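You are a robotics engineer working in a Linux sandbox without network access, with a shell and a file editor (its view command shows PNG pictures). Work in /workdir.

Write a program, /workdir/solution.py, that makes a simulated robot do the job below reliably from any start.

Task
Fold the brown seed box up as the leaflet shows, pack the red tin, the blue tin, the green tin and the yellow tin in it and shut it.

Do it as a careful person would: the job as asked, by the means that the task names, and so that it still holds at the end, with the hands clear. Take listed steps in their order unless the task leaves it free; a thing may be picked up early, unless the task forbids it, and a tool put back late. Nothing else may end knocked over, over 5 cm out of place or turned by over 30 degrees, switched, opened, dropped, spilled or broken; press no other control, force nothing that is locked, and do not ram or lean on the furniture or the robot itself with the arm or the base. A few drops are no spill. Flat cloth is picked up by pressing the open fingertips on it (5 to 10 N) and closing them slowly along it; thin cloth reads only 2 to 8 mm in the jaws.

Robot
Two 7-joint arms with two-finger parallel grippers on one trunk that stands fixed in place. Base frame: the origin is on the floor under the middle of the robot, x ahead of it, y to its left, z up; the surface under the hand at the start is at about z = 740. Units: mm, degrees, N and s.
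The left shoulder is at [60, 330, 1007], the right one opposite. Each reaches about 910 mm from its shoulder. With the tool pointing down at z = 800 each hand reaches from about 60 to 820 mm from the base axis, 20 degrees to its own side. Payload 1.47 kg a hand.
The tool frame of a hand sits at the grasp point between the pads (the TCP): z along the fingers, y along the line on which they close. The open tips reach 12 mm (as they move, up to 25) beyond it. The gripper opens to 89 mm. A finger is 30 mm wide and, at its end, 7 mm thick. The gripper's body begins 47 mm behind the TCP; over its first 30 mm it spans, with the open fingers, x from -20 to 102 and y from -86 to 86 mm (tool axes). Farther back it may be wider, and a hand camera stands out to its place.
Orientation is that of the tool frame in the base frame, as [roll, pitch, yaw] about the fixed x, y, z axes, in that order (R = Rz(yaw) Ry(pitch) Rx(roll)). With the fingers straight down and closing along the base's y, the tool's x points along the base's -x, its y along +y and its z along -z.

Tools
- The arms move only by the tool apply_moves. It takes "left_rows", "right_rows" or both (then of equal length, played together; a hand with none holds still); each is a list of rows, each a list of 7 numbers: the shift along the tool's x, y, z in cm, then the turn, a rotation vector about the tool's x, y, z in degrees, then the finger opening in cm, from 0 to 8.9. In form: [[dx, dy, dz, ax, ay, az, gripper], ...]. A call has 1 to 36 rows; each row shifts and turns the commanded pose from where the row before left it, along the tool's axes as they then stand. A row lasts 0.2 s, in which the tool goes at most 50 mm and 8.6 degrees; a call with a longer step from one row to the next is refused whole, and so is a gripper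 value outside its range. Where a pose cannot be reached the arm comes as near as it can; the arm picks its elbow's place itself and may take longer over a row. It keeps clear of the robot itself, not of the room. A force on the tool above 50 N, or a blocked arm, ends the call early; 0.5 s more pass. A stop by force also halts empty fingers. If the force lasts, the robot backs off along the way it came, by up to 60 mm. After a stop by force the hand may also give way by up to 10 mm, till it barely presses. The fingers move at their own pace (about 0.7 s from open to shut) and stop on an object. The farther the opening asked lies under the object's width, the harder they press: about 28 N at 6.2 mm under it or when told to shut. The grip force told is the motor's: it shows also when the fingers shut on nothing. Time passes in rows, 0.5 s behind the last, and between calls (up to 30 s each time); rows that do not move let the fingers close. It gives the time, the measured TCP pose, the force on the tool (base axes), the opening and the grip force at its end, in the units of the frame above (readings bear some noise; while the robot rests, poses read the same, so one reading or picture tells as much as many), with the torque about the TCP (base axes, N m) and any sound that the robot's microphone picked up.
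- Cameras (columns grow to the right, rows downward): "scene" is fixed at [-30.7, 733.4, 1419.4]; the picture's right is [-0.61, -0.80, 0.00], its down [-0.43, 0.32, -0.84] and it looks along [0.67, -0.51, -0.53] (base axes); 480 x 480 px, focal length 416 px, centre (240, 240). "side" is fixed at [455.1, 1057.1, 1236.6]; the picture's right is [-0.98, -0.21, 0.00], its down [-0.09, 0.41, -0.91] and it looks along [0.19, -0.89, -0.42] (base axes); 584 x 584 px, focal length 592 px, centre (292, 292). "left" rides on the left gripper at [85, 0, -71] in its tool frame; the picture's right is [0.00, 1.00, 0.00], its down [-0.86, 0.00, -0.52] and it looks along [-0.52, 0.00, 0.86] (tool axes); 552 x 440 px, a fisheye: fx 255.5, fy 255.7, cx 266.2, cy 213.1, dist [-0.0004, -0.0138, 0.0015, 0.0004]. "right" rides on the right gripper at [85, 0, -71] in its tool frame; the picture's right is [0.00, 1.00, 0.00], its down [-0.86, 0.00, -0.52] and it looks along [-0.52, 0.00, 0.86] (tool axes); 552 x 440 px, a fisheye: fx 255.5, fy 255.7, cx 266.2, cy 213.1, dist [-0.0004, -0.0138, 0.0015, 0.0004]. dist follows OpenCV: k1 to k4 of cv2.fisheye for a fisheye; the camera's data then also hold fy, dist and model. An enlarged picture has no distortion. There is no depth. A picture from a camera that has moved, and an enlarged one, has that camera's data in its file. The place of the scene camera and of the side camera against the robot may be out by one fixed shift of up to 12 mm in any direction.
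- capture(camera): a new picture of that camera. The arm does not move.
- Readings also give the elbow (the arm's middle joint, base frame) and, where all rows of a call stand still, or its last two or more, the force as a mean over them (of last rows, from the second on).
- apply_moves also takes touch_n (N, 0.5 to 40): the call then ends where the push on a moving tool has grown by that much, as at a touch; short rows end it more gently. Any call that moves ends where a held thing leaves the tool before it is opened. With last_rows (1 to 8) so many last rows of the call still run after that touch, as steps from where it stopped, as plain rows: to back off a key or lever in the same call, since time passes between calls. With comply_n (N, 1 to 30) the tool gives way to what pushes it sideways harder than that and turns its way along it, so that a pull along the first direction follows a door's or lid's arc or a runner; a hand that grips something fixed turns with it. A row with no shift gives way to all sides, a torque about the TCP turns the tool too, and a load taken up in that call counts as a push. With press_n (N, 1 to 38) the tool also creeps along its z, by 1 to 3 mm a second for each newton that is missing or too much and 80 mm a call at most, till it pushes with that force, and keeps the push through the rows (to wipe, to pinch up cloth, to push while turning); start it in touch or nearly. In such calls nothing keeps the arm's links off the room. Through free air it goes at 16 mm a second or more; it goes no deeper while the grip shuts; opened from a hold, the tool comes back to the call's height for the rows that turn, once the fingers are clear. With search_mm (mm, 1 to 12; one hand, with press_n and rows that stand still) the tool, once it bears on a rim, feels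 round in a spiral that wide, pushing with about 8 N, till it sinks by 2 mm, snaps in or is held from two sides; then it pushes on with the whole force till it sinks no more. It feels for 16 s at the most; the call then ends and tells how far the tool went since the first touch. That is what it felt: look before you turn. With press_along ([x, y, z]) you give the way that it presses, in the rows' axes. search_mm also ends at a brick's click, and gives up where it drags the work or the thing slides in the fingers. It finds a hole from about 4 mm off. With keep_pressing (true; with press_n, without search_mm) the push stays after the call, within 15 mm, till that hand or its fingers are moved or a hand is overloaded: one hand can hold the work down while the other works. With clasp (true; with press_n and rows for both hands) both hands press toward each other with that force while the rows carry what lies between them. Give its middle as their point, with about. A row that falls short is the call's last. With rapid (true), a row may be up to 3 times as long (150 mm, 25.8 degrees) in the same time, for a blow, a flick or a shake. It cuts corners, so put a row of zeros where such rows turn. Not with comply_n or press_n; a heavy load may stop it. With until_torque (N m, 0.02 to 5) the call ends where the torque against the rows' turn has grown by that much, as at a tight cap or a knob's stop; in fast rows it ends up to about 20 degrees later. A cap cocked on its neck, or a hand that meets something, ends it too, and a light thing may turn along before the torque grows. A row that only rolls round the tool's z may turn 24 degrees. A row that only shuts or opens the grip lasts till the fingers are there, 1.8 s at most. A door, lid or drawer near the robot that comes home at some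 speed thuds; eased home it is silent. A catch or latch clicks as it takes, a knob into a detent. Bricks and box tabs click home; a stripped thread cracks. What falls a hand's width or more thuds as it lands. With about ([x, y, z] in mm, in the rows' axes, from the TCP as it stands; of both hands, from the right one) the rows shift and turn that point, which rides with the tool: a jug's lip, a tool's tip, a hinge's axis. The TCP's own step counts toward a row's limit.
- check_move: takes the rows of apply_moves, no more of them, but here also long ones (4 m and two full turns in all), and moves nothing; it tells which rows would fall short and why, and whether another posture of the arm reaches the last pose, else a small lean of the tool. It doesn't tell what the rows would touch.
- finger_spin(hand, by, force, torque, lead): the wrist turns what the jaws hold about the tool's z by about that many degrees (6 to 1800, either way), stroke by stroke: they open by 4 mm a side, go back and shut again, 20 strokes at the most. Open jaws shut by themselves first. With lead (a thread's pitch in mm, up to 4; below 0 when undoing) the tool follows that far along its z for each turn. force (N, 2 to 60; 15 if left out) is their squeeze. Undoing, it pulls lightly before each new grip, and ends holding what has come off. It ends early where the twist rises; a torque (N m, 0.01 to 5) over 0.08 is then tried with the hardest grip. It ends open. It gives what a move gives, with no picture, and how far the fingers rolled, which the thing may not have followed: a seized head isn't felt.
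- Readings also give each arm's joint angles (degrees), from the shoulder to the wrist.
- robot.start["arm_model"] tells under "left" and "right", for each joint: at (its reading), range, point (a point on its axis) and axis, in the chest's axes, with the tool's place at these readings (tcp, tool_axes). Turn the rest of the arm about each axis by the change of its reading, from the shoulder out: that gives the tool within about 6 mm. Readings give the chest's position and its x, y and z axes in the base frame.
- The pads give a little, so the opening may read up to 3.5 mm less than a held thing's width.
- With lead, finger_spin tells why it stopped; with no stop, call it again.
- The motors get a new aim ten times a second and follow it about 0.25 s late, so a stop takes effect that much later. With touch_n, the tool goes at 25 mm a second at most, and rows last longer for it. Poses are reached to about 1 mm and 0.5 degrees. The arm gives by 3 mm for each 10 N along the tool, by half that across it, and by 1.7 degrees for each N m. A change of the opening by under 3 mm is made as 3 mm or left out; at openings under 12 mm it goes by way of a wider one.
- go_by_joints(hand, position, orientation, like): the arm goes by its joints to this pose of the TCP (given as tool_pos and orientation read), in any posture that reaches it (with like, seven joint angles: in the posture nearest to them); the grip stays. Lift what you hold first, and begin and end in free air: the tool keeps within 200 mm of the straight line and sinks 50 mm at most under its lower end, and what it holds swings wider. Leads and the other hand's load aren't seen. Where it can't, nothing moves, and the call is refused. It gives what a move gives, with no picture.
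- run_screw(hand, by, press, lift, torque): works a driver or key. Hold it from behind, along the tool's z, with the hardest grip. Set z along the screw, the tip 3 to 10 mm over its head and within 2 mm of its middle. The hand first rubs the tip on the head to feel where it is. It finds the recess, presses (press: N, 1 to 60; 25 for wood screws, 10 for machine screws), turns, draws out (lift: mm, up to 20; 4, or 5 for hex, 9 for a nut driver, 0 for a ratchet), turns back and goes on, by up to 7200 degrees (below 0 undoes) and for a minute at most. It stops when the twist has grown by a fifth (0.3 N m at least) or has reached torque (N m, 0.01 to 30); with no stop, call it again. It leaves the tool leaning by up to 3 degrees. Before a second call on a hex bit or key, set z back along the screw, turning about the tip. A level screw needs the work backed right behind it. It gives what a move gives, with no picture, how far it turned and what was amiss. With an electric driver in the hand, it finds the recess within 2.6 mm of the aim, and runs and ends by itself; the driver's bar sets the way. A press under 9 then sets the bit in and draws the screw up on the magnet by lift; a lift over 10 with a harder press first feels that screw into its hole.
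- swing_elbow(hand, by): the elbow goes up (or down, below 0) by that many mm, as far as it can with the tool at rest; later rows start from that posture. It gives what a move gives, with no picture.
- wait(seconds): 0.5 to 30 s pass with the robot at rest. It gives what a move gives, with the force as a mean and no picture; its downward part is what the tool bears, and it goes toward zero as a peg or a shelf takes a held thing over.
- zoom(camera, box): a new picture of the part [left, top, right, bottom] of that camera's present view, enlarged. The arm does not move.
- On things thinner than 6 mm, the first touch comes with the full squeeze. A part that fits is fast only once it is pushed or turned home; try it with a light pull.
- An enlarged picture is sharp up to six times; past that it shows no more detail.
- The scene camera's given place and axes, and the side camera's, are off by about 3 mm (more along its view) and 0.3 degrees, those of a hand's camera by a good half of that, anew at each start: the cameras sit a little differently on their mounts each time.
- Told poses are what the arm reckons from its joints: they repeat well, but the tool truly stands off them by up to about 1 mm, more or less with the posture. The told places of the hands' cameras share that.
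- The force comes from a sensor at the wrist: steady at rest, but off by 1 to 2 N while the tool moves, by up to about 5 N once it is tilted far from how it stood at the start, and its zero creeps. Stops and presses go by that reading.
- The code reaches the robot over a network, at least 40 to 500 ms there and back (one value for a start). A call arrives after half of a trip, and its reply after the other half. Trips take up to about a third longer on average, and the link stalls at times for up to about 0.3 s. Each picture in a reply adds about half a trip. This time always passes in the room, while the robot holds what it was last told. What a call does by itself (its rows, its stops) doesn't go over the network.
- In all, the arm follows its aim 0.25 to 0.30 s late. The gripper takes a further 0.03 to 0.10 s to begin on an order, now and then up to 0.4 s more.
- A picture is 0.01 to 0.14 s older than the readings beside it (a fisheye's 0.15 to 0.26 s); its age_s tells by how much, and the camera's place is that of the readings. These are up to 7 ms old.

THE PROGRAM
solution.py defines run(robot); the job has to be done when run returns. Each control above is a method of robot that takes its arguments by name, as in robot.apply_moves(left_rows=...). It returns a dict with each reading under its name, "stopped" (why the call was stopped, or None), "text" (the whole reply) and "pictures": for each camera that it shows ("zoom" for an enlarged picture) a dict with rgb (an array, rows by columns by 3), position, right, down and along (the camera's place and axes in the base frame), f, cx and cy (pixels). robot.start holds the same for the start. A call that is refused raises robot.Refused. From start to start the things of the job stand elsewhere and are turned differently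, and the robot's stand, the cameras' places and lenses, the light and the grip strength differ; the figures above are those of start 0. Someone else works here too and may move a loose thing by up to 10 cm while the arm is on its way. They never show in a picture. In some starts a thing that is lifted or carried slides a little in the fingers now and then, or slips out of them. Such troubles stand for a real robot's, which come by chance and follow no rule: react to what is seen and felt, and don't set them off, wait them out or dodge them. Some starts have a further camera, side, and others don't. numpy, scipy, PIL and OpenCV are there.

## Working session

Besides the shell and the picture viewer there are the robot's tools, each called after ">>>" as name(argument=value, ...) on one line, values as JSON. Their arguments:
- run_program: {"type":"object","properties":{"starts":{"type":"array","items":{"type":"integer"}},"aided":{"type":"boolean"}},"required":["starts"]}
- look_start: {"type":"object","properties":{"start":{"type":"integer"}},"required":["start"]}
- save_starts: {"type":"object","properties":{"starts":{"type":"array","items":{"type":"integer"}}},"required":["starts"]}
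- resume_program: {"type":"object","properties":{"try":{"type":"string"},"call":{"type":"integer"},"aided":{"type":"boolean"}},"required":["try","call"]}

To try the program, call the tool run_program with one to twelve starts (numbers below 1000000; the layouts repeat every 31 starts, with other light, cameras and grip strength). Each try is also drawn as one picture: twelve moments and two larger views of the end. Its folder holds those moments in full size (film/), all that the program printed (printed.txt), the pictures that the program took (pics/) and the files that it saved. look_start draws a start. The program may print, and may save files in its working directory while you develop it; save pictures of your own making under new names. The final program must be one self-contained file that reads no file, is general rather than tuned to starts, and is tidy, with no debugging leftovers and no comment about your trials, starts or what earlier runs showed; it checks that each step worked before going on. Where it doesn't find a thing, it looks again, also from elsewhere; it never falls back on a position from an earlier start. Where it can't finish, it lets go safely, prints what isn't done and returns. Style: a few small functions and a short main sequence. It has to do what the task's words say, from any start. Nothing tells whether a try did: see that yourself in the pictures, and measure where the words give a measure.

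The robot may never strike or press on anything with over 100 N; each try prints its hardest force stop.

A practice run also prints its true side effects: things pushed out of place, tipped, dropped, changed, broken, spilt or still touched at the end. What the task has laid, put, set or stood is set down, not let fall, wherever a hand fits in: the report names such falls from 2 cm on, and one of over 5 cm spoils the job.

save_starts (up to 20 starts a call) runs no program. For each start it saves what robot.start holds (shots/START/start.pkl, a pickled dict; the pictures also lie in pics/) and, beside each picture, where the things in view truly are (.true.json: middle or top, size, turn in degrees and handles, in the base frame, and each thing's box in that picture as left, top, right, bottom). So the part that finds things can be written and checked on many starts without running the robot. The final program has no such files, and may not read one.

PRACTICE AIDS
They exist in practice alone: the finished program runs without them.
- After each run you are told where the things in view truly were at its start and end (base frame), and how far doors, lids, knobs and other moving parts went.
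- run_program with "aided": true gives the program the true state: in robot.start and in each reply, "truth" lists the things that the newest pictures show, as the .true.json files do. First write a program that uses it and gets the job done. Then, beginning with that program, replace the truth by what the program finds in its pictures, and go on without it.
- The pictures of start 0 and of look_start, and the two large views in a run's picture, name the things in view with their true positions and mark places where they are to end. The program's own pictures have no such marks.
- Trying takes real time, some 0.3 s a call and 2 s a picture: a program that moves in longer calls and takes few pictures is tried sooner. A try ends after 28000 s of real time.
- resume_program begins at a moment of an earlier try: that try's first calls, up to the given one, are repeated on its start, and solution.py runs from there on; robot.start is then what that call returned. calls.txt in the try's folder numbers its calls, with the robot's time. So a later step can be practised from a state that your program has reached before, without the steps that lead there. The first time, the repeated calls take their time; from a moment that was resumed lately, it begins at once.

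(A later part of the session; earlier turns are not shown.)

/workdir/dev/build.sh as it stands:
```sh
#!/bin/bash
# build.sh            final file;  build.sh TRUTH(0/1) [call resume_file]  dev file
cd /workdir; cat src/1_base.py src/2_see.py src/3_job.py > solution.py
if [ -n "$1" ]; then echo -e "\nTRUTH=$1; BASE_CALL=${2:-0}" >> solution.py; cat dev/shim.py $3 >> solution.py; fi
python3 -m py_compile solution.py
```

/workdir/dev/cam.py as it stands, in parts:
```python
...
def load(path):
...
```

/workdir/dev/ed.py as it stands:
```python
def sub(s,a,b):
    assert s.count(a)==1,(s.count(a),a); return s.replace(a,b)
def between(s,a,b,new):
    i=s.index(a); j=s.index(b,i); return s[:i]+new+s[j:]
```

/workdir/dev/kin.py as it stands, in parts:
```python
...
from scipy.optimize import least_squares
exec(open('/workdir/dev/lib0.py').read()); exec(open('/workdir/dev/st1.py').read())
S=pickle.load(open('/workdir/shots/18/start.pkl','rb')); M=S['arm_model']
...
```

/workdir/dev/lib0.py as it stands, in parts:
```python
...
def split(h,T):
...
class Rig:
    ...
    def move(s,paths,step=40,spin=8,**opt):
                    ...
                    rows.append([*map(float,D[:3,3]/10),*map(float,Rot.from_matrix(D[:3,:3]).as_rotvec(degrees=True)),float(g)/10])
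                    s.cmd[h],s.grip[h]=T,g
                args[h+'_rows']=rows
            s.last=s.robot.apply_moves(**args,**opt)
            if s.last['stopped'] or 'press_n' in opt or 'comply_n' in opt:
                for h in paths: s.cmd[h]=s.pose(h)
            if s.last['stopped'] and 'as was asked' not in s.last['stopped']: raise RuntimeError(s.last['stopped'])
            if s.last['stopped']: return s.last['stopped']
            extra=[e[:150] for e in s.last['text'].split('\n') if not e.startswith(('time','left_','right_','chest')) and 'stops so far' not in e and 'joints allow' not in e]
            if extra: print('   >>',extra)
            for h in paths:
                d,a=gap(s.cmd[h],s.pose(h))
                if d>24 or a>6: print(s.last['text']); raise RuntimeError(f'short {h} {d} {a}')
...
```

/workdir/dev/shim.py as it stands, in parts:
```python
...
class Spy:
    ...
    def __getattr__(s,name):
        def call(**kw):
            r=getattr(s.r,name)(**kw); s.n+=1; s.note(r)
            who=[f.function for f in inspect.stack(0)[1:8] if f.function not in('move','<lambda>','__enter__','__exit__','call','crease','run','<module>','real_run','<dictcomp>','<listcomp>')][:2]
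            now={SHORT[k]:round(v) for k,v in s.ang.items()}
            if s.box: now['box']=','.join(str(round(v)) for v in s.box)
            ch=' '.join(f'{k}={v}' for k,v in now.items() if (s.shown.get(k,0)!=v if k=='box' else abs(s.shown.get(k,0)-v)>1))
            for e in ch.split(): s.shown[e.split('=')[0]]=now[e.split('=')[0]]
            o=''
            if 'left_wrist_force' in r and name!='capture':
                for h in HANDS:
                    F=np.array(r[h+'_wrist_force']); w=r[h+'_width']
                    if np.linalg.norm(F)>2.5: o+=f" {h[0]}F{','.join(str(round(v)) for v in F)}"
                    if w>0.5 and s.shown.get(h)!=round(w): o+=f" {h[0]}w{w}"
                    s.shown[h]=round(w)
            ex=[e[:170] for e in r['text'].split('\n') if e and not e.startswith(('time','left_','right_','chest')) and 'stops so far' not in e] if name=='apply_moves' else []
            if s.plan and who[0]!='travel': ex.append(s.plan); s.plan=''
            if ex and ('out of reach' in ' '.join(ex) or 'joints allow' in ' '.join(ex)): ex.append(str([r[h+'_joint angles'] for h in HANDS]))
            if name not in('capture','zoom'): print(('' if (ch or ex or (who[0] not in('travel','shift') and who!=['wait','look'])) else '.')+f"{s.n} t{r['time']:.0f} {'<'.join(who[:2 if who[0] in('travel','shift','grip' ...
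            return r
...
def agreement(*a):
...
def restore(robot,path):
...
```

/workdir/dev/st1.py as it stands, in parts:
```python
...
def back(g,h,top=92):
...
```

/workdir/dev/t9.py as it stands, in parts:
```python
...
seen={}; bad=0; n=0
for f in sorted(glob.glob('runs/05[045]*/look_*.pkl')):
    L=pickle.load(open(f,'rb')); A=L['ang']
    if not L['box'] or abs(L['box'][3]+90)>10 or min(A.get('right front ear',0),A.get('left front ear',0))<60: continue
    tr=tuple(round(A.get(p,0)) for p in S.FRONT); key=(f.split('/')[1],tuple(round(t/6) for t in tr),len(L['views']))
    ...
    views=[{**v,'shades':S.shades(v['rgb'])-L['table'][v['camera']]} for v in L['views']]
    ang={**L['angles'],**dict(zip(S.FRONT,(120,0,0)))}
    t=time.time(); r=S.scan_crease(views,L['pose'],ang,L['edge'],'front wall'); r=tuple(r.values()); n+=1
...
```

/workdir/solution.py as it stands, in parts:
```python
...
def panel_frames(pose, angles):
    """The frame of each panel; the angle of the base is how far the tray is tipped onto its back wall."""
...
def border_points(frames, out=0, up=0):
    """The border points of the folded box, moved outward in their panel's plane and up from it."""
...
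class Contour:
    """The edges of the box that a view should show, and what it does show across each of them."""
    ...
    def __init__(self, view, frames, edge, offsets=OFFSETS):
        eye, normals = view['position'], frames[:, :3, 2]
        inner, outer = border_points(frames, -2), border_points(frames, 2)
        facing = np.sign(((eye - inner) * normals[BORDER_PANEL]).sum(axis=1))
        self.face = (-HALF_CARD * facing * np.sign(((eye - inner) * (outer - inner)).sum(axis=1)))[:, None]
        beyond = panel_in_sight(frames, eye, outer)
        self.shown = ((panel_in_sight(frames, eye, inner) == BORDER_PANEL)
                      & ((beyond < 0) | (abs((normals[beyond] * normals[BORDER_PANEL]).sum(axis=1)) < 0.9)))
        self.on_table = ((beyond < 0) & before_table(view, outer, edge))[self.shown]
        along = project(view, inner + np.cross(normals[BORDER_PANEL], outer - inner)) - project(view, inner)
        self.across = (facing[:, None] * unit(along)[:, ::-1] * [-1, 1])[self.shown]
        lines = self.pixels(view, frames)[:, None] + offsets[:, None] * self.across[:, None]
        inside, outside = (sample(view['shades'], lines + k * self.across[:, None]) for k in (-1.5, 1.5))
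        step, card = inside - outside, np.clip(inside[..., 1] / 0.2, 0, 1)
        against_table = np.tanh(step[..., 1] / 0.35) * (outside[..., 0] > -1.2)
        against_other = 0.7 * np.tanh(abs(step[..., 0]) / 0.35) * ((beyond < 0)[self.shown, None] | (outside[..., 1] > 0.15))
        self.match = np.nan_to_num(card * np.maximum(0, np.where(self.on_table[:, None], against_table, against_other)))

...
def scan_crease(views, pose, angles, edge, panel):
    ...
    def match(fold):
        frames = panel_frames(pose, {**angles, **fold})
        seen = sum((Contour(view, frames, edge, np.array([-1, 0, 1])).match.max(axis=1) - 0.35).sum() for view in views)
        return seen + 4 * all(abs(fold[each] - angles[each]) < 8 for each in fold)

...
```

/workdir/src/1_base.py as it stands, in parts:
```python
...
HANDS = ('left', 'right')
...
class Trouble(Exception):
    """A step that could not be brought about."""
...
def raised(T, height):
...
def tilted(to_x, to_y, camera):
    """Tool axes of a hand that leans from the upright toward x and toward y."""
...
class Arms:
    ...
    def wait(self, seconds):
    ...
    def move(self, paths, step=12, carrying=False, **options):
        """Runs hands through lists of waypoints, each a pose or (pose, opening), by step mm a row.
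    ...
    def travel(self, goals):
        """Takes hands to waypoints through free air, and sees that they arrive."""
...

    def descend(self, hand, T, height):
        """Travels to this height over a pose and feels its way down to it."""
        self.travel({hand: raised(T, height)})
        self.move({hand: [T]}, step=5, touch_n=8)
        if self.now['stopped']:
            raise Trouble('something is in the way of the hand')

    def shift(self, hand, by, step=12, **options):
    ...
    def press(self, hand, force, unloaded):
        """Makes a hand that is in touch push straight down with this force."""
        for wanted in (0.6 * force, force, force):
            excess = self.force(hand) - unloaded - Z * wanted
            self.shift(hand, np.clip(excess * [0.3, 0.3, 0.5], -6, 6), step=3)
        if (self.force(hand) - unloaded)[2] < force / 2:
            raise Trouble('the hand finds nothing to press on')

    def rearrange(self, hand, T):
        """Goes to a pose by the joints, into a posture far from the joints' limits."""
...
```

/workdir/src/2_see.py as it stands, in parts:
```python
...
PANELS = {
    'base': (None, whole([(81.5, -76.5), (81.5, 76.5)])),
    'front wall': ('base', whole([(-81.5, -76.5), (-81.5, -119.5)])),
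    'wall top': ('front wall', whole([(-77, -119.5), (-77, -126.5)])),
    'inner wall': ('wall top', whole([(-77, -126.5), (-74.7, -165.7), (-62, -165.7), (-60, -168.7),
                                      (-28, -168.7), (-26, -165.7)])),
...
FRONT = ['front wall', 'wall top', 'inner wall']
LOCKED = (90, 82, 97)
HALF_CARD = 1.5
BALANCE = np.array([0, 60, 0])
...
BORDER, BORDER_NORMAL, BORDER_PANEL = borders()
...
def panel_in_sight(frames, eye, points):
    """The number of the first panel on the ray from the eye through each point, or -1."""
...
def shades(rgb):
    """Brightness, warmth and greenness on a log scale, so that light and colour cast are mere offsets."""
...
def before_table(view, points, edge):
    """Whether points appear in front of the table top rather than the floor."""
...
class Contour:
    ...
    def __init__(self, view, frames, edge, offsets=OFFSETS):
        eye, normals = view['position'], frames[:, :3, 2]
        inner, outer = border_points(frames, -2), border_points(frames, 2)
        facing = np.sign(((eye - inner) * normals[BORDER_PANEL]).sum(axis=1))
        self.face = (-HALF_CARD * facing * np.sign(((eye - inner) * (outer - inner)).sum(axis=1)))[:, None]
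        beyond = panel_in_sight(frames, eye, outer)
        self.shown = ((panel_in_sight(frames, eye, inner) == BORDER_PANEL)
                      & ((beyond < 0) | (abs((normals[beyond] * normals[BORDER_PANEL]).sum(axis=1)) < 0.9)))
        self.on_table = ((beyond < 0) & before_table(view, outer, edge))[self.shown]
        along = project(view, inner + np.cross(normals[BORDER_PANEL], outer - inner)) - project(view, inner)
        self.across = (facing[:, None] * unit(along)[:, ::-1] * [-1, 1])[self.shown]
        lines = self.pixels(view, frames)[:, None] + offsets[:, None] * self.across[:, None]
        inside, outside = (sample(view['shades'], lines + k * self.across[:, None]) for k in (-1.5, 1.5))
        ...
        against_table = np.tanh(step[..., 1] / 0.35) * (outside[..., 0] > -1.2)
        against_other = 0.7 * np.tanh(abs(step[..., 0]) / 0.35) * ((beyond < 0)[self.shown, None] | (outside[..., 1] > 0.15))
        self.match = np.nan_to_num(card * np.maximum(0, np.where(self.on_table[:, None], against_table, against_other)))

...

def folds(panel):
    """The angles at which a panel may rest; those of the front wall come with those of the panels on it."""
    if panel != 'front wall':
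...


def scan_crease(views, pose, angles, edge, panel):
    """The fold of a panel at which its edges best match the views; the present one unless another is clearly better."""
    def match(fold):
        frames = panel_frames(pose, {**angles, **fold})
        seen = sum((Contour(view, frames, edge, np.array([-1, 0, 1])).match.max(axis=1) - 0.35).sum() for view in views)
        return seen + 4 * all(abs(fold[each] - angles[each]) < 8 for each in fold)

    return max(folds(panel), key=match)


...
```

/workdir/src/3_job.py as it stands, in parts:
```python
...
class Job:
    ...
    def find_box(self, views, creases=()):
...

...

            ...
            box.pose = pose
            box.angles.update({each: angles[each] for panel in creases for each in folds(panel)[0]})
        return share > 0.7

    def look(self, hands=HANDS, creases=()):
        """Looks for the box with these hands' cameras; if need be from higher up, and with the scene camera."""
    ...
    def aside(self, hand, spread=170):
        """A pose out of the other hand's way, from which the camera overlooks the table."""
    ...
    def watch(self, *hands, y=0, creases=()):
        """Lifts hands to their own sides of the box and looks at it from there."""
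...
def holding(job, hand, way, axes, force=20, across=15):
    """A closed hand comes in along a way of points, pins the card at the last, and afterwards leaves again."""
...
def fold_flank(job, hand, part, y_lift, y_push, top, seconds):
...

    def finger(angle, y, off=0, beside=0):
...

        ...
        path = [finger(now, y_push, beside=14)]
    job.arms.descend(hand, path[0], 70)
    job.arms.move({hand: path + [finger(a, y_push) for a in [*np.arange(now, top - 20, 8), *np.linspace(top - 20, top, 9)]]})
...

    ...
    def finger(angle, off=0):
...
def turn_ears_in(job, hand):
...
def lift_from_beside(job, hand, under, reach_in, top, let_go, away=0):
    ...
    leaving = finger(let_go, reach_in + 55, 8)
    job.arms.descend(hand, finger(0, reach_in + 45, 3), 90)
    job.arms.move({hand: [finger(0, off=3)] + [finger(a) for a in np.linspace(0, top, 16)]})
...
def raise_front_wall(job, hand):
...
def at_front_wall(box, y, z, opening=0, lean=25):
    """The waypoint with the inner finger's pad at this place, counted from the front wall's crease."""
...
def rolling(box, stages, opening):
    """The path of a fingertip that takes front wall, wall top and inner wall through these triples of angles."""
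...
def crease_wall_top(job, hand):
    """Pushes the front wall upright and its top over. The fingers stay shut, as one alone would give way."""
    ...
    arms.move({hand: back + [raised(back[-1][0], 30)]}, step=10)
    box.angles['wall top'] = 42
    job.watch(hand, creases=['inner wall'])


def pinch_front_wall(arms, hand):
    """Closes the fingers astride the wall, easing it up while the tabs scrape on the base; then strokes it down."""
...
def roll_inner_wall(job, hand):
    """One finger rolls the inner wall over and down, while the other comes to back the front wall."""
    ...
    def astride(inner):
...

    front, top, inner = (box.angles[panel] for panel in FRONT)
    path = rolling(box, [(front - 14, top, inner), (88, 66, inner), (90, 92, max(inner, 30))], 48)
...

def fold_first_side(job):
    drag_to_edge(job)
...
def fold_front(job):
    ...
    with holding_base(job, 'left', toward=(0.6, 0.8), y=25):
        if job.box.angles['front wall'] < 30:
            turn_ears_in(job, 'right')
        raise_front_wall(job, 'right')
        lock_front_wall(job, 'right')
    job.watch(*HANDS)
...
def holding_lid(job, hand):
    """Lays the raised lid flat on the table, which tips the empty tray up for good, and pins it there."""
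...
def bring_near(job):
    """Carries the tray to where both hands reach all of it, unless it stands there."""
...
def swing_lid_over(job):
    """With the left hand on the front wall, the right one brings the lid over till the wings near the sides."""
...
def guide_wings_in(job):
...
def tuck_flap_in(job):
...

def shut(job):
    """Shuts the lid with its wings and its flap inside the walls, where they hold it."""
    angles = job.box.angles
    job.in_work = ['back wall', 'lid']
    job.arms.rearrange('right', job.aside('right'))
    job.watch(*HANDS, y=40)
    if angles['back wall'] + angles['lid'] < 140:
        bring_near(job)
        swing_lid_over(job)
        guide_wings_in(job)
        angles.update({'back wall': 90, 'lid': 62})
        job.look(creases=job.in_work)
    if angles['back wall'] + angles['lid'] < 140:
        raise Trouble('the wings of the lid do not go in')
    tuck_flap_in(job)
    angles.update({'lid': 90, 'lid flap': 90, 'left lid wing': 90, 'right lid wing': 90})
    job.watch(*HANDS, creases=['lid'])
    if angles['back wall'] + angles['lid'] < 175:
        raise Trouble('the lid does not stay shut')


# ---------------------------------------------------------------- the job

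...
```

View /workdir/view/a.png

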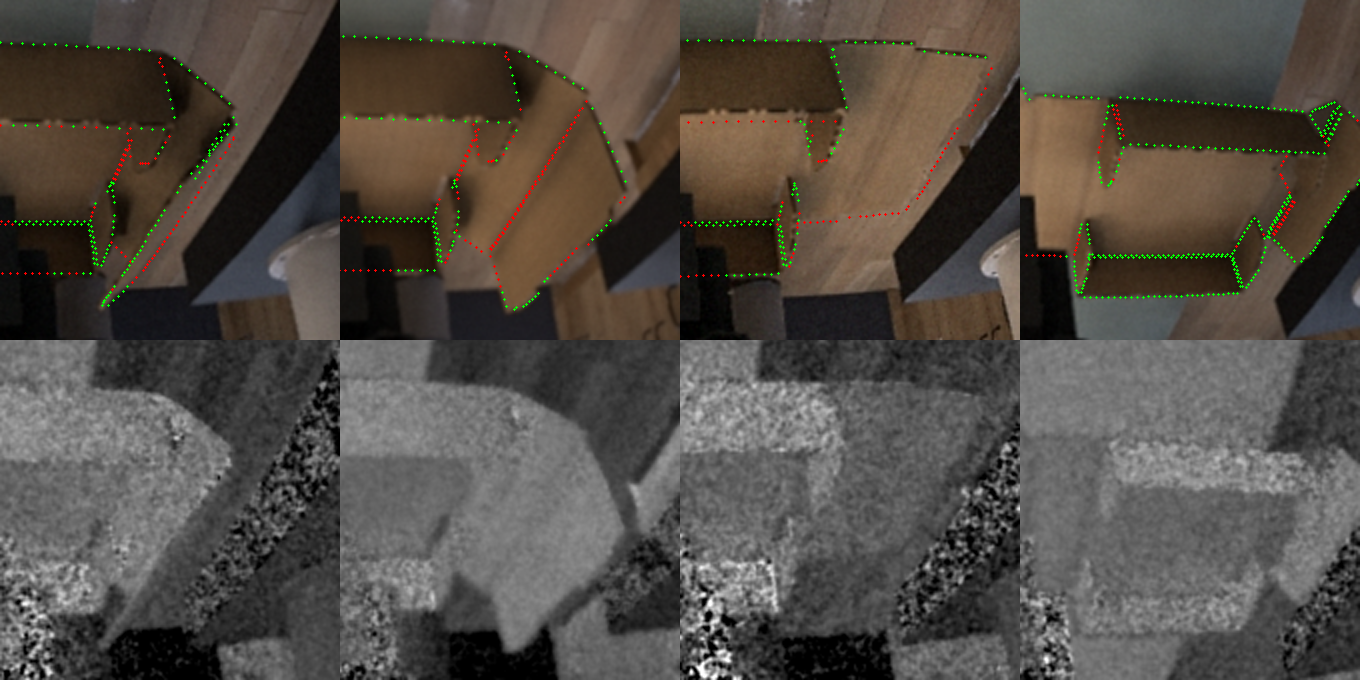

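```bash
cd /workdir && cat > /tmp/p.py <<'EOF'
import sys; sys.path.insert(0,'dev')
from ed import *
s=open('src/2_see.py').read()
s=sub(s,"LOCKED = (90, 82, 97)\n","LOCKED = dict(zip(FRONT, (90, 82, 97)))\n")
s=between(s,"def folds(","def scan_crease",'''def folds(panel, angles):
    """The angles at which a panel may rest. Unless the front wall is locked, the panels on it spring back."""
    if panel == 'front wall':
        sprung = {'wall top': min(angles['wall top'], 43), 'inner wall': min(angles['inner wall'], 60)}
        return [LOCKED] + [{panel: angle, **sprung} for angle in range(-12, 60, 2)]
    return [{panel: angle} for angle in range(-50 if 'ear' in panel else 0, 111, 2)]


''')
s=sub(s,"max(folds(panel), key=match)","max(folds(panel, angles), key=match)")
open('src/2_see.py','w').write(s)
s=open('src/3_job.py').read()
s=sub(s,"folds(panel)[0]","folds(panel, angles)[0]")
s=sub(s,'''    box.angles['wall top'] = 42
    job.watch(hand, creases=['inner wall'])
''','''    box.angles.update({'wall top': 34, 'inner wall': 10})
''')
s=between(s,"    front, top, inner = (box.angles","def fold_first_side",'''    top, inner = box.angles['wall top'], box.angles['inner wall']
    path = rolling(box, [(28, top, inner), (88, 62, inner), (90, 92, max(inner, 30))], 48)
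    arms.travel({hand: (raised(path[0][0], 35), 48)})
    arms.move({hand: path}, step=5)
    box.angles.update({panel: 90 for panel in PANELS if box.angles[panel]}, **LOCKED)
    arms.clicks = 0
    arms.move({hand: [astride(a) for a in range(30, 103, 8) if a > inner for _ in range(2)]}, step=5)


def lock_front_wall(job, hand):
    """Folds the front wall up, its top over and the inner wall down, and presses till both tabs have clicked home."""
    arms, box = job.arms, job.box
    for force in (19, 24, 29, 34):
        raise_front_wall(job, hand)
        if not box.angles['wall top']:
            crease_wall_top(job, hand)
        if box.angles['front wall'] < 80:
            roll_inner_wall(job, hand)
        else:
            arms.descend(hand, *at_front_wall(box, 21, 12, 35, 0))
        pinch_front_wall(arms, hand)
        with holding(job, hand, [(0, -73, 62), (0, -73, 46)], tilted(0, 0, X), force, across=0):
            arms.wait(1)
        if arms.clicks >= 2:
            return
        job.watch(hand, creases=job.in_work)
    raise Trouble('the tabs do not click into their slots')


''')
s=sub(s,'''        if job.box.angles['front wall'] < 30:
            turn_ears_in(job, 'right')
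        raise_front_wall(job, 'right')
''','''        if job.box.angles['front wall'] < 30:
            turn_ears_in(job, 'right')
''')
s=sub(s,"job.arms.descend(hand, path[0], 70)","job.arms.descend(hand, path[0])")
s=sub(s,"finger(0, reach_in + 45, 3), 90)","finger(0, reach_in + 45, 3), height=90)")
open('src/3_job.py','w').write(s)
s=open('src/1_base.py').read()
s=sub(s,'''def descend(self, hand, T, height):
        """Travels to this height over a pose and feels its way down to it."""
        self.travel({hand: raised(T, height)})''','''def descend(self, hand, T, opening=0, height=70):
        """Travels to a height over a pose and feels its way down to it."""
        self.travel({hand: (raised(T, height), opening)})''')
open('src/1_base.py','w').write(s)
s=open('dev/t9.py').read()
s=sub(s,"(120,0,0)","(120,tr[1],tr[2])")
open('dev/t9.py','w').write(s)
EOF
python3 /tmp/p.py && dev/build.sh && python3 dev/t9.py
```

```text
050_start29/look_136.pkl 1 watch (-1, 0, 0) (10, 0, 0)
050_start3/look_192.pkl 2 overlook (52, 55, 61) (36, 43, 60)
054_start66/look_136.pkl 1 watch (-1, 0, 0) (10, 0, 0)
055_start60/look_140.pkl 1 watch (-1, 0, 0) (10, 0, 0)
055_start64/look_262.pkl 1 watch (27, 42, 63) (16, 42, 60)
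055_start64/look_278.pkl 2 overlook (-25, 36, 55) (90, 82, 97)
055_start64/look_286.pkl 1 watch (-25, 36, 55) (90, 82, 97)
055_start78/look_144.pkl 1 watch (40, 34, 10) (90, 82, 97)
055_start97/look_141.pkl 1 watch (-1, 0, 0) (12, 0, 0)
055_start97/look_160.pkl 1 watch (37, 34, 10) (90, 82, 97)
10 68 0.11379027366638184
```

```bash
cd /workdir && cat > /tmp/p.py <<'EOF'
import sys; sys.path.insert(0,'dev')
from ed import *
s=open('src/2_see.py').read()
s=sub(s,'''        self.shown = ((panel_in_sight(frames, eye, inner) == BORDER_PANEL)
                      & ((beyond < 0) | (abs((normals[beyond] * normals[BORDER_PANEL]).sum(axis=1)) < 0.9)))
''','''        bend = (normals[beyond] * normals[BORDER_PANEL]).sum(axis=1)
        self.shown = (panel_in_sight(frames, eye, inner) == BORDER_PANEL) & ((beyond < 0) | ((bend > -0.9) & (bend < 0.7)))
''')
s=sub(s,"range(-12, 60, 2)","range(-26, 60, 2)")
open('src/2_see.py','w').write(s)
EOF
python3 /tmp/p.py && dev/build.sh && python3 dev/t9.py; cat > dev/t11.py <<'EOF'
import sys,glob,pickle,time; sys.path.insert(0,'/workdir')
import solution as S, numpy as np
bad=n=0
for f in sorted(glob.glob('runs/'+sys.argv[1]+'/look_*.pkl')):
    L=pickle.load(open(f,'rb')); A=L['ang']
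    for c in L['creases']:
        if c in S.FRONT: continue
        views=[{**v,'shades':S.shades(v['rgb'])-L['table'][v['camera']]} for v in L['views']]
        r=S.scan_crease(views,L['pose'],{**L['angles'],c:170},L['edge'],c)[c]; n+=1
        if abs(r-A.get(c,0))>6: bad+=1; print(f[5:],c,A.get(c),r)
print(bad,n)
EOF
python3 dev/t11.py '055*'
```

```text
050_start29/look_136.pkl 1 watch (-1, 0, 0) (10, 0, 0)
050_start3/look_192.pkl 2 overlook (52, 55, 61) (36, 43, 60)
050_start3/look_200.pkl 1 watch (52, 55, 61) (10, 43, 60)
054_start66/look_136.pkl 1 watch (-1, 0, 0) (10, 0, 0)
055_start32/look_131.pkl 1 watch (-1, 0, 0) (42, 0, 0)
055_start60/look_140.pkl 1 watch (-1, 0, 0) (10, 0, 0)
055_start64/look_181.pkl 1 watch (52, 42, 44) (-26, 42, 44)
055_start64/look_262.pkl 1 watch (27, 42, 63) (14, 42, 60)
055_start78/look_126.pkl 1 watch (-1, 0, 0) (42, 0, 0)
055_start97/look_141.pkl 1 watch (-1, 0, 0) (12, 0, 0)
10 68 0.13730669021606445
055_start32/look_122.pkl right back ear 92.9 86
055_start32/look_131.pkl right front ear 88.6 82
055_start32/look_246.pkl left lid wing 64.1 58
055_start32/look_374.pkl lid 62.4 92
055_start36/look_085.pkl left back ear 95.1 76
055_start36/look_116.pkl right back ear 92.2 84
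055_start36/look_238.pkl right lid wing 63.0 56
055_start36/look_371.pkl lid 62.1 88
055_start46/look_090.pkl left back ear 95.1 74
055_start46/look_121.pkl right back ear 93.6 86
055_start46/look_130.pkl right front ear 89.3 80
055_start46/look_243.pkl right lid wing 62.2 56
055_start52/look_098.pkl left back ear 95.5 76
055_start52/look_129.pkl right back ear 94.2 84
055_start52/look_391.pkl lid 61.9 82
055_start60/look_251.pkl left lid wing 63.0 56
055_start60/look_381.pkl lid 62.0 88
055_start64/look_140.pkl right front ear 89.6 82
055_start78/look_084.pkl left back ear 93.3 76
055_start78/look_237.pkl left lid wing 62.1 56
055_start78/look_369.pkl lid 62.5 90
055_start97/look_132.pkl right back ear 90.7 82
22 98
```

```bash
cd /workdir && grep -n "bend" src/2_see.py && sed -i 's/((bend > -0.9) & (bend < 0.7))/(abs(bend) < 0.9)/' src/2_see.py && dev/build.sh && python3 dev/t11.py '055*' | awk '{printf "%s %s %s>%s; ", $(NF-3),$(NF-2),$(NF-1),$NF}' | sed 's/055_start//g'; python3 dev/looks.py runs/055_start78 365 390 4 340
```

```text
203:        bend = (normals[beyond] * normals[BORDER_PANEL]).sum(axis=1)
204:        self.shown = (panel_in_sight(frames, eye, inner) == BORDER_PANEL) & ((beyond < 0) | ((bend > -0.9) & (bend < 0.7)))
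back ear 92.9>86; front ear 88.6>82; lid wing 64.1>58; 32/look_374.pkl lid 62.4>92; back ear 95.1>76; back ear 92.2>84; lid wing 63.0>56; 36/look_371.pkl lid 62.1>88; back ear 95.1>74; back ear 93.6>86; front ear 89.3>80; lid wing 62.2>56; 46/look_380.pkl lid 62.5>90; back ear 95.5>76; back ear 94.2>84; 52/look_391.pkl lid 61.9>82; lid wing 63.0>56; 60/look_381.pkl lid 62.0>88; front ear 89.6>82; back ear 93.3>76; lid wing 62.1>56; 78/look_369.pkl lid 62.5>90; back ear 90.7>82; 4awk: cmd. line:1: (FILENAME=- FNR=24) fatal: attempt to access field -1
```

View /workdir/view/a.png

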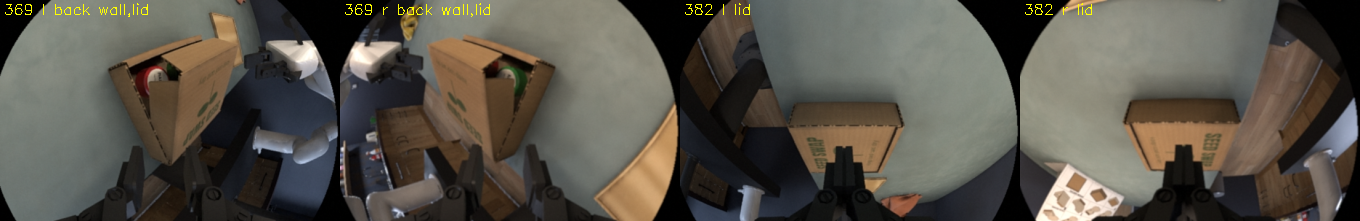

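```bash
cd /workdir && cat > dev/t12.py <<'EOF'
import sys,glob,pickle,time,types; sys.path.insert(0,'/workdir'); sys.path.insert(0,'/workdir/dev')
import numpy as np
from ed import *
src=open('solution.py').read()
cases=[];seen={}
import solution as S
for f in sorted(glob.glob('runs/05[045]*/look_*.pkl')):
    L=pickle.load(open(f,'rb')); A=L['ang']
    if not L['box'] or abs(L['box'][3]+90)>10 or min(A.get('right front ear',0),A.get('left front ear',0))<60: continue
    tr=tuple(round(A.get(p,0)) for p in S.FRONT); key=(f.split('/')[1],tuple(round(t/6) for t in tr),len(L['views']))
    if key in seen or 45<tr[1]<70: continue
    seen[key]=1
    cases.append((f[5:-4],[{**v,'shades':S.shades(v['rgb'])-L['table'][v['camera']]} for v in L['views']],L,tr))
for name,subs in {
 'base':[],
 'thr.25':[("- 0.35).sum()","- 0.25).sum()")],
 'thr.15':[("- 0.35).sum()","- 0.15).sum()")],
 'col':[("abs(step[..., 0]) / 0.35","(abs(step[..., 0]) + 1.5 * np.maximum(0, step[..., 1])) / 0.35")],
 'col.25':[("abs(step[..., 0]) / 0.35","(abs(step[..., 0]) + 1.5 * np.maximum(0, step[..., 1])) / 0.35"),("- 0.35).sum()","- 0.25).sum()")],
 'colbend':[("abs(step[..., 0]) / 0.35","(abs(step[..., 0]) + 1.5 * np.maximum(0, step[..., 1])) / 0.35"),("(abs(bend) < 0.9)","((bend>-.9)&(bend<.7))")],
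 'bend.25':[("- 0.35).sum()","- 0.25).sum()"),("(abs(bend) < 0.9)","((bend>-.9)&(bend<.7))")],
 }.items():
    s=src
    for a,b in subs: s=sub(s,a,b)
    M=types.ModuleType('m'); exec(s,M.__dict__); out=[]
    for f,views,L,tr in cases:
        r=M.scan_crease(views,L['pose'],{**L['angles'],**dict(zip(S.FRONT,(120,*tr[1:])))},L['edge'],'front wall')['front wall']
        cls=lambda a:0 if a<33 else 1 if a<80 else 2
        if cls(r)!=cls(tr[0]): out.append(f'{tr[0]}>{r}')
    print(name,len(cases),out)
EOF
python3 dev/t12.py
```

```text
base 65 ['40>90', '37>90']
thr.25 65 ['52>4']
thr.15 65 ['52>-12', '52>-6', '-1>42', '52>4', '-1>42']
col 65 []
col.25 65 ['52>4']
colbend 65 []
bend.25 65 ['49>90', '-1>42', '-1>42']
```

```bash
cd /workdir && cat > /tmp/p.py <<'EOF'
import sys; sys.path.insert(0,'dev')
from ed import *
s=open('src/2_see.py').read()
s=sub(s,'''        against_other = 0.7 * np.tanh(abs(step[..., 0]) / 0.35) * ((beyond < 0)[self.shown, None] | (outside[..., 1] > 0.15))
''','''        against_other = (0.7 * np.tanh((abs(step[..., 0]) + 1.5 * np.maximum(0, step[..., 1])) / 0.35)
                         * ((beyond < 0)[self.shown, None] | (outside[..., 1] > 0.15)))
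''')
s=between(s,"def folds(","def scan_crease",'''def lid_at(back_wall, lid):
    """The angles of the lid's panels; the wings stand square once they are between the sides."""
    wings = 90 if back_wall + lid > 135 else 61
    return {'back wall': back_wall, 'lid': lid, 'left lid wing': wings, 'right lid wing': wings}


def folds(panel, angles):
    """The angles at which a panel may rest, with those of the panels that spring back along with it."""
    if panel == 'front wall':
        sprung = {'wall top': min(angles['wall top'], 43), 'inner wall': min(angles['inner wall'], 60)}
        return [LOCKED] + [{panel: angle, **sprung} for angle in range(-26, 60, 2)]
    if panel == 'lid':
        return ([lid_at(90, lid) for lid in range(46, 96, 2)]
                + [lid_at(back_wall, lid) for back_wall in range(24, 64, 3) for lid in range(0, 50, 3)])
    return [{panel: angle} for angle in range(-50 if 'ear' in panel else 0, 111, 2)]


''')
open('src/2_see.py','w').write(s)
s=open('src/3_job.py').read()
s=between(s,"def shut(job)","# ---------------------------------------------------------------- the job",'''def shut(job):
    """Shuts the lid with its wings and its flap inside the walls, where they hold it."""
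    angles = job.box.angles
    job.in_work = ['lid']
    job.arms.rearrange('right', job.aside('right'))
    job.watch(*HANDS, y=40)
    if angles['back wall'] < 80:
        bring_near(job)
        swing_lid_over(job)
        guide_wings_in(job)
        angles.update(lid_at(90, 62))
        job.look(creases=['lid'])
    if angles['back wall'] < 80:
        raise Trouble('the wings of the lid do not go in')
    tuck_flap_in(job)
    angles.update(lid_at(90, 90))
    job.watch(*HANDS, creases=['lid'])
    if angles['back wall'] + angles['lid'] < 175:
        raise Trouble('the lid does not stay shut')


''')
open('src/3_job.py','w').write(s)
EOF
python3 /tmp/p.py && dev/build.sh && python3 dev/t11.py '055*' | grep -v "ear\|wing"; cat > dev/r2.py <<'EOF'

def resume(robot):
    job=restore(robot,f'055_start36/look_{BASE_CALL}.pkl'); arms,box=job.arms,job.box
    arms.shift('right',60*Z); arms.shift('right',-120*Y,step=40)
    with holding_lid(job,'left'): pass
EOF
dev/build.sh 1 221 dev/r2.py
```

```text
055_start32/look_374.pkl lid 62.4 92
055_start36/look_371.pkl lid 62.1 90
055_start46/look_380.pkl lid 62.5 90
055_start52/look_391.pkl lid 61.9 90
055_start60/look_381.pkl lid 62.0 94
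055_start78/look_369.pkl lid 62.5 90
24 98
```

>>> resume_program(try="055_start36", call=221, aided=true)

```text
start 36: the program ran to its end; ended at 477 s after 13 calls; force stops 0; side effects: none; picture: runs/056_start36/film.png
truly, at the start (base frame, mm): brown seed box middle [570.0, 182.0, 741.0], turned -119.0 degrees; tin middle [673.0, -154.0, 758.0], turned 118.0 degrees; brown seed box inside top [572.0, 181.0, 743.0], turned -119.0 degrees; tin middle [619.0, -90.0, 758.0], turned 127.0 degrees; tin middle [609.0, -209.0, 758.0], turned 136.0 degrees; tin middle [555.0, -144.0, 758.0], turned 145.0 degrees; tin board middle [614.0, -149.0, 745.0], turned 130.0 degrees; brown seed box inner wall middle [441.0, 254.0, 741.0], turned to 0.0 degrees (shut 90.0, open 0.0); brown seed box wall top middle [463.0, 242.0, 741.0], turned to -0.0 degrees (shut 90.0, open 0.0); brown seed box right front ear middle [433.0, 141.0, 741.0], turned to -0.0 degrees (shut 90.0, open 0.0); brown seed box front wall middle [484.0, 230.0, 741.0], turned to -0.0 degrees (shut 90.0, open 0.0); brown seed box right side middle [520.0, 92.0, 741.0], turned to 0.0 degrees (shut 90.0, open 0.0); brown seed box left front ear middle [533.0, 321.0, 741.0], turned to -0.0 degrees (shut 90.0, open 0.0); brown seed box right back ear middle [606.0, 45.0, 741.0], turned to 0.0 degrees (shut 90.0, open 0.0); brown seed box left side middle [620.0, 272.0, 741.0], turned to 0.0 degrees (shut 90.0, open 0.0); brown seed box right lid wing middle [695.0, 6.0, 741.0], turned to 0.0 degrees (shut 90.0, open 0.0)
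truly, at the end (base frame, mm): brown seed box middle [520.0, 172.0, 783.0], turned 90.0 degrees; tin middle [673.0, -154.0, 758.0], turned 118.0 degrees; brown seed box inside top [517.0, 172.0, 783.0], turned 90.0 degrees; tin middle [619.0, -90.0, 758.0], turned 127.0 degrees; tin middle [609.0, -209.0, 758.0], turned 136.0 degrees; tin middle [555.0, -144.0, 758.0], turned 145.0 degrees; brown seed box left lid wing middle [337.0, 79.0, 742.0], turned to 1.5 degrees (shut 90.0, open 0.0); brown seed box right side middle [508.0, 253.0, 801.0], turned to 91.2 degrees (shut 90.0, open 0.0); brown seed box right lid wing middle [338.0, 257.0, 756.0], turned to 63.0 degrees (shut 90.0, open 0.0); brown seed box right back ear middle [448.0, 229.0, 761.0], turned to 91.7 degrees (shut 90.0, open 0.0); brown seed box left back ear middle [448.0, 116.0, 762.0], turned to 94.6 degrees (shut 90.0, open 0.0); brown seed box back wall middle [433.0, 172.0, 741.0], turned to 32.7 degrees (shut 90.0, open 0.0); brown seed box lid middle [340.0, 173.0, 741.0], turned to -0.0 degrees (shut 90.0, open 0.0); brown seed box right front ear middle [570.0, 226.0, 840.0], turned to 89.6 degrees (shut 90.0, open 0.0); brown seed box left side middle [508.0, 91.0, 801.0], turned to 91.8 degrees (shut 90.0, open 0.0); brown seed box wall top middle [558.0, 172.0, 859.0], turned to 84.9 degrees (shut 90.0, open 0.0)
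truly, parts that move: brown seed box inner wall turns from 90 (shut) to 0 (open) degrees: 0 at the start, 0 to 108.7 on the way, 94.1 at the end; brown seed box wall top turns from 90 (shut) to 0 (open) degrees: -0 at the start, -0 to 88.7 on the way, 84.9 at the end; brown seed box right front ear turns from 90 (shut) to 0 (open) degrees: -0 at the start, -71.6 to 155.1 on the way, 89.6 at the end; brown seed box front wall turns from 90 (shut) to 0 (open) degrees: -0 at the start, -1 to 90.6 on the way, 89.3 at the end; brown seed box right side turns from 90 (shut) to 0 (open) degrees: 0 at the start, 0 to 158.4 on the way, 91.2 at the end; brown seed box left front ear turns from 90 (shut) to 0 (open) degrees: -0 at the start, -72.7 to 155.5 on the way, 89.6 at the end; brown seed box right back ear turns from 90 (shut) to 0 (open) degrees: 0 at the start, -71.5 to 160.2 on the way, 91.7 at the end; brown seed box left side turns from 90 (shut) to 0 (open) degrees: 0 at the start, 0 to 158.7 on the way, 91.8 at the end
```

```bash
cd /workdir && cut -c1-420 runs/056*/log.txt
```

```text
223 t458 shift<resume RW=63 BW=33 RBE=92 LW=2 LBE=95 RS=91 LS=92 WT=85 IW=94 RFE=90 FW=89 LFE=90 box=520,172,783,90,33 left joints allow a turn about the tool's z of: [310.0, -110.0] right joints allow a turn about the tool's z of: [80.0, -360.0] [[30.8, -35.9, -41.4, 160.6, -1.2, 49.9, 86.8], [82.9, 26.8, -25.3, 116.4, 56.9, 26.9, 103.1]]
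224 t459 shift<resume  left joints allow a turn about the tool's z of: [310.0, -110.0] right joints allow a turn about the tool's z of: [90.0, -270.0] [[30.8, -35.9, -41.4, 160.6, -1.2, 49.9, 86.8], [80.8, 11.9, -28.9, 136.3, 60.3, 23.3, 89.1]]
225 t461 travel<holding  left joints allow a turn about the tool's z of: [330.0, -90.0] right joints allow a turn about the tool's z of: [90.0, -270.0] [[54.2, -19.3, -38.2, 150.8, 19.3, 38.8, 92.4], [80.8, 11.9, -28.9, 136.3, 60.1, 23.4, 89.2]]
226 t465 holding lF-5,2,14  left joints allow a turn about the tool's z of: [230.0, -120.0] right joints allow a turn about the tool's z of: [90.0, -270.0] [[74.5, -0.3, -51.0, 157.7, 62.9, 26.0, 55.3], [80.8, 11.9, -28.9, 136.3, 60.1, 23.4, 89.2]]
227 t466 shift<press lF0,0,7  left joints allow a turn about the tool's z of: [320.0, -120.0] right joints allow a turn about the tool's z of: [90.0, -270.0] [[74.5, -0.6, -50.9, 157.9, 63.5, 25.6, 54.7], [80.8, 11.9, -28.9, 136.3, 60.1, 23.4, 89.2]]
228 t468 shift<press lF-8,3,28  left joints allow a turn about the tool's z of: [220.0, -120.0] right joints allow a turn about the tool's z of: [90.0, -270.0] [[74.5, -0.2, -51.0, 157.7, 63.7, 26.0, 54.6], [80.8, 11.9, -28.9, 136.3, 60.1, 23.4, 89.2]]
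229 t469 shift<press lF0,0,12  left joints allow a turn about the tool's z of: [220.0, -120.0] right joints allow a turn about the tool's z of: [90.0, -270.0] [[74.4, -0.6, -50.8, 158.0, 64.1, 25.5, 54.1], [80.8, 11.9, -28.9, 136.3, 60.1, 23.4, 89.2]]
230 t470 travel<watch lF0,0,12  left joints allow a turn about the tool's z of: [220.0, -120.0] right joints allow a turn about the tool's z of: [60.0, -290.0] [[74.4, -0.6, -50.8, 158.0, 64.1, 25.5, 54.2], [83.4, -2.1, -33.5, 140.7, 29.2, 26.9, 115.3]]
.231 t471 wait<look lF0,0,12 
   see232 0.95 err 2.0,2.8,0.1 
233 t475 holding  left joints allow a turn about the tool's z of: [330.0, -90.0] right joints allow a turn about the tool's z of: [60.0, -290.0] [[54.9, -19.9, -39.2, 151.1, 18.9, 38.8, 92.5], [83.3, -2.1, -33.5, 140.6, 29.4, 27.0, 115.1]]
234 t476 shift<holding_lid  left joints allow a turn about the tool's z of: [310.0, -100.0] right joints allow a turn about the tool's z of: [60.0, -290.0] [[43.5, -25.5, -49.1, 150.8, 8.4, 48.2, 81.9], [83.3, -2.1, -33.5, 140.6, 29.4, 27.0, 115.1]]
real 31
```

```bash
cd /workdir && cat > /tmp/p.py <<'EOF'
import sys; sys.path.insert(0,'dev')
from ed import *
s=open('dev/shim.py').read()
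s=sub(s,"and 'stops so far' not in e]","and 'stops so far' not in e and 'joints allow' not in e]")
open('dev/shim.py','w').write(s)
s=open('src/1_base.py').read()
s=sub(s,"excess * [0.3, 0.3, 0.5]","excess * [0.2, 0.2, 0.33]")
s=sub(s,"(0.6 * force, force, force)","(0.7 * force, force, force)")
open('src/1_base.py','w').write(s)
EOF
python3 /tmp/p.py; dev/build.sh; cat > dev/t13.py <<'EOF'
import sys,glob,pickle; sys.path.insert(0,'/workdir')
import solution as S, numpy as np
for f in sys.argv[1:]:
    L=pickle.load(open('runs/'+f+'.pkl','rb')); A=L['ang']
    views=[{**v,'shades':S.shades(v['rgb'])-L['table'][v['camera']]} for v in L['views']]
    print(f,A['back wall'],A['lid']); rows=[]
    for bw,l in [(31,0),(90,54),(90,62),(90,70),(90,78),(90,84),(90,88),(90,91),(90,94)]:
        ang={**L['angles'],**S.lid_at(bw,l)}; fr=S.panel_frames(L['pose'],ang); tot=sil=0
        for v in views:
            C=S.Contour(v,fr,L['edge'],np.array([-1,0,1])); m=C.match.max(axis=1)-.35
            o=S.panel_in_sight(fr,v['position'],S.border_points(fr,2))[C.shown]<0
            tot+=m.sum(); sil+=m[o].sum()
        rows.append(f'{l}:{tot:.0f}/{sil:.0f}/{S.agreement(views,L["pose"],ang,L["edge"]):.2f}')
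    print('  ',*rows)
EOF
python3 dev/t13.py 055_start78/look_369 055_start78/look_382 055_start32/look_374 055_start32/look_386 055_start36/look_371 055_start36/look_383 055_start36/look_352
```

```text
055_start78/look_369 90.6 62.5
   0:-148/-27/0.61 54:-30/50/0.64 62:101/71/0.76 70:20/63/0.76 78:42/51/0.62 84:104/50/0.62 88:127/46/0.62 91:155/60/0.74 94:122/47/0.63
055_start78/look_382 90.6 91.1
   0:-77/-2/0.84 54:21/35/0.66 62:23/35/0.62 70:36/47/0.64 78:8/36/0.60 84:47/71/0.88 88:67/68/0.93 91:161/83/0.97 94:138/76/0.97
055_start32/look_374 90.7 62.4
   0:-95/9/0.67 54:8/73/0.70 62:125/93/0.80 70:85/88/0.82 78:70/76/0.68 84:129/75/0.68 88:150/71/0.68 91:191/84/0.81 94:160/72/0.69
055_start32/look_386 90.7 91.3
   0:-62/5/0.81 54:28/40/0.66 62:33/43/0.61 70:31/41/0.57 78:15/38/0.58 84:52/72/0.86 88:69/74/0.92 91:166/85/0.92 94:144/78/0.91
055_start36/look_371 90.6 62.1
   0:-74/9/0.66 54:53/104/0.81 62:185/126/0.91 70:122/117/0.91 78:102/108/0.81 84:162/106/0.80 88:187/101/0.79 91:224/115/0.91 94:197/102/0.81
055_start36/look_383 90.6 90.4
   0:-60/4/0.72 54:46/56/0.75 62:48/59/0.71 70:46/59/0.69 78:32/55/0.70 84:85/104/0.92 88:99/90/0.95 91:190/106/0.97 94:160/98/0.97
055_start36/look_352 32.0 -0.6
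   0:273/140/0.96 54:-1/-10/0.45 62:-26/-21/0.46 70:-16/-13/0.44 78:-34/-18/0.40 84:-20/-28/0.58 88:29/12/0.69 91:107/24/0.70 94:72/37/0.72
```

```bash
cd /workdir && cat > /tmp/p.py <<'EOF'
import sys; sys.path.insert(0,'dev')
from ed import *
s=open('src/2_see.py').read()
if 'outermost' not in s:
    s=sub(s,'''        self.on_table = ((beyond < 0) & before_table(view, outer, edge))[self.shown]
''','''        self.outermost = (beyond < 0)[self.shown]
        self.on_table = self.outermost & before_table(view, outer, edge)[self.shown]
''')
    s=sub(s,"((beyond < 0)[self.shown, None] |","(self.outermost[:, None] |")
    s=sub(s,'''        seen = sum((Contour(view, frames, edge, np.array([-1, 0, 1])).match.max(axis=1) - 0.35).sum() for view in views)
''','''        contours = [Contour(view, frames, edge, np.array([-1, 0, 1])) for view in views]
        # The tray's rim looks like the edges of a shut lid, so for the lid only the box's outline counts.
        seen = sum((c.match.max(axis=1) - 0.35)[c.outermost | (panel != 'lid')].sum() for c in contours)
''')
open('src/2_see.py','w').write(s)
EOF
python3 /tmp/p.py; dev/build.sh 1; grep -n "0.2, 0.2, 0.33" solution.py
```

```text
208:            self.shift(hand, np.clip(excess * [0.2, 0.2, 0.33], -6, 6), step=3)
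```

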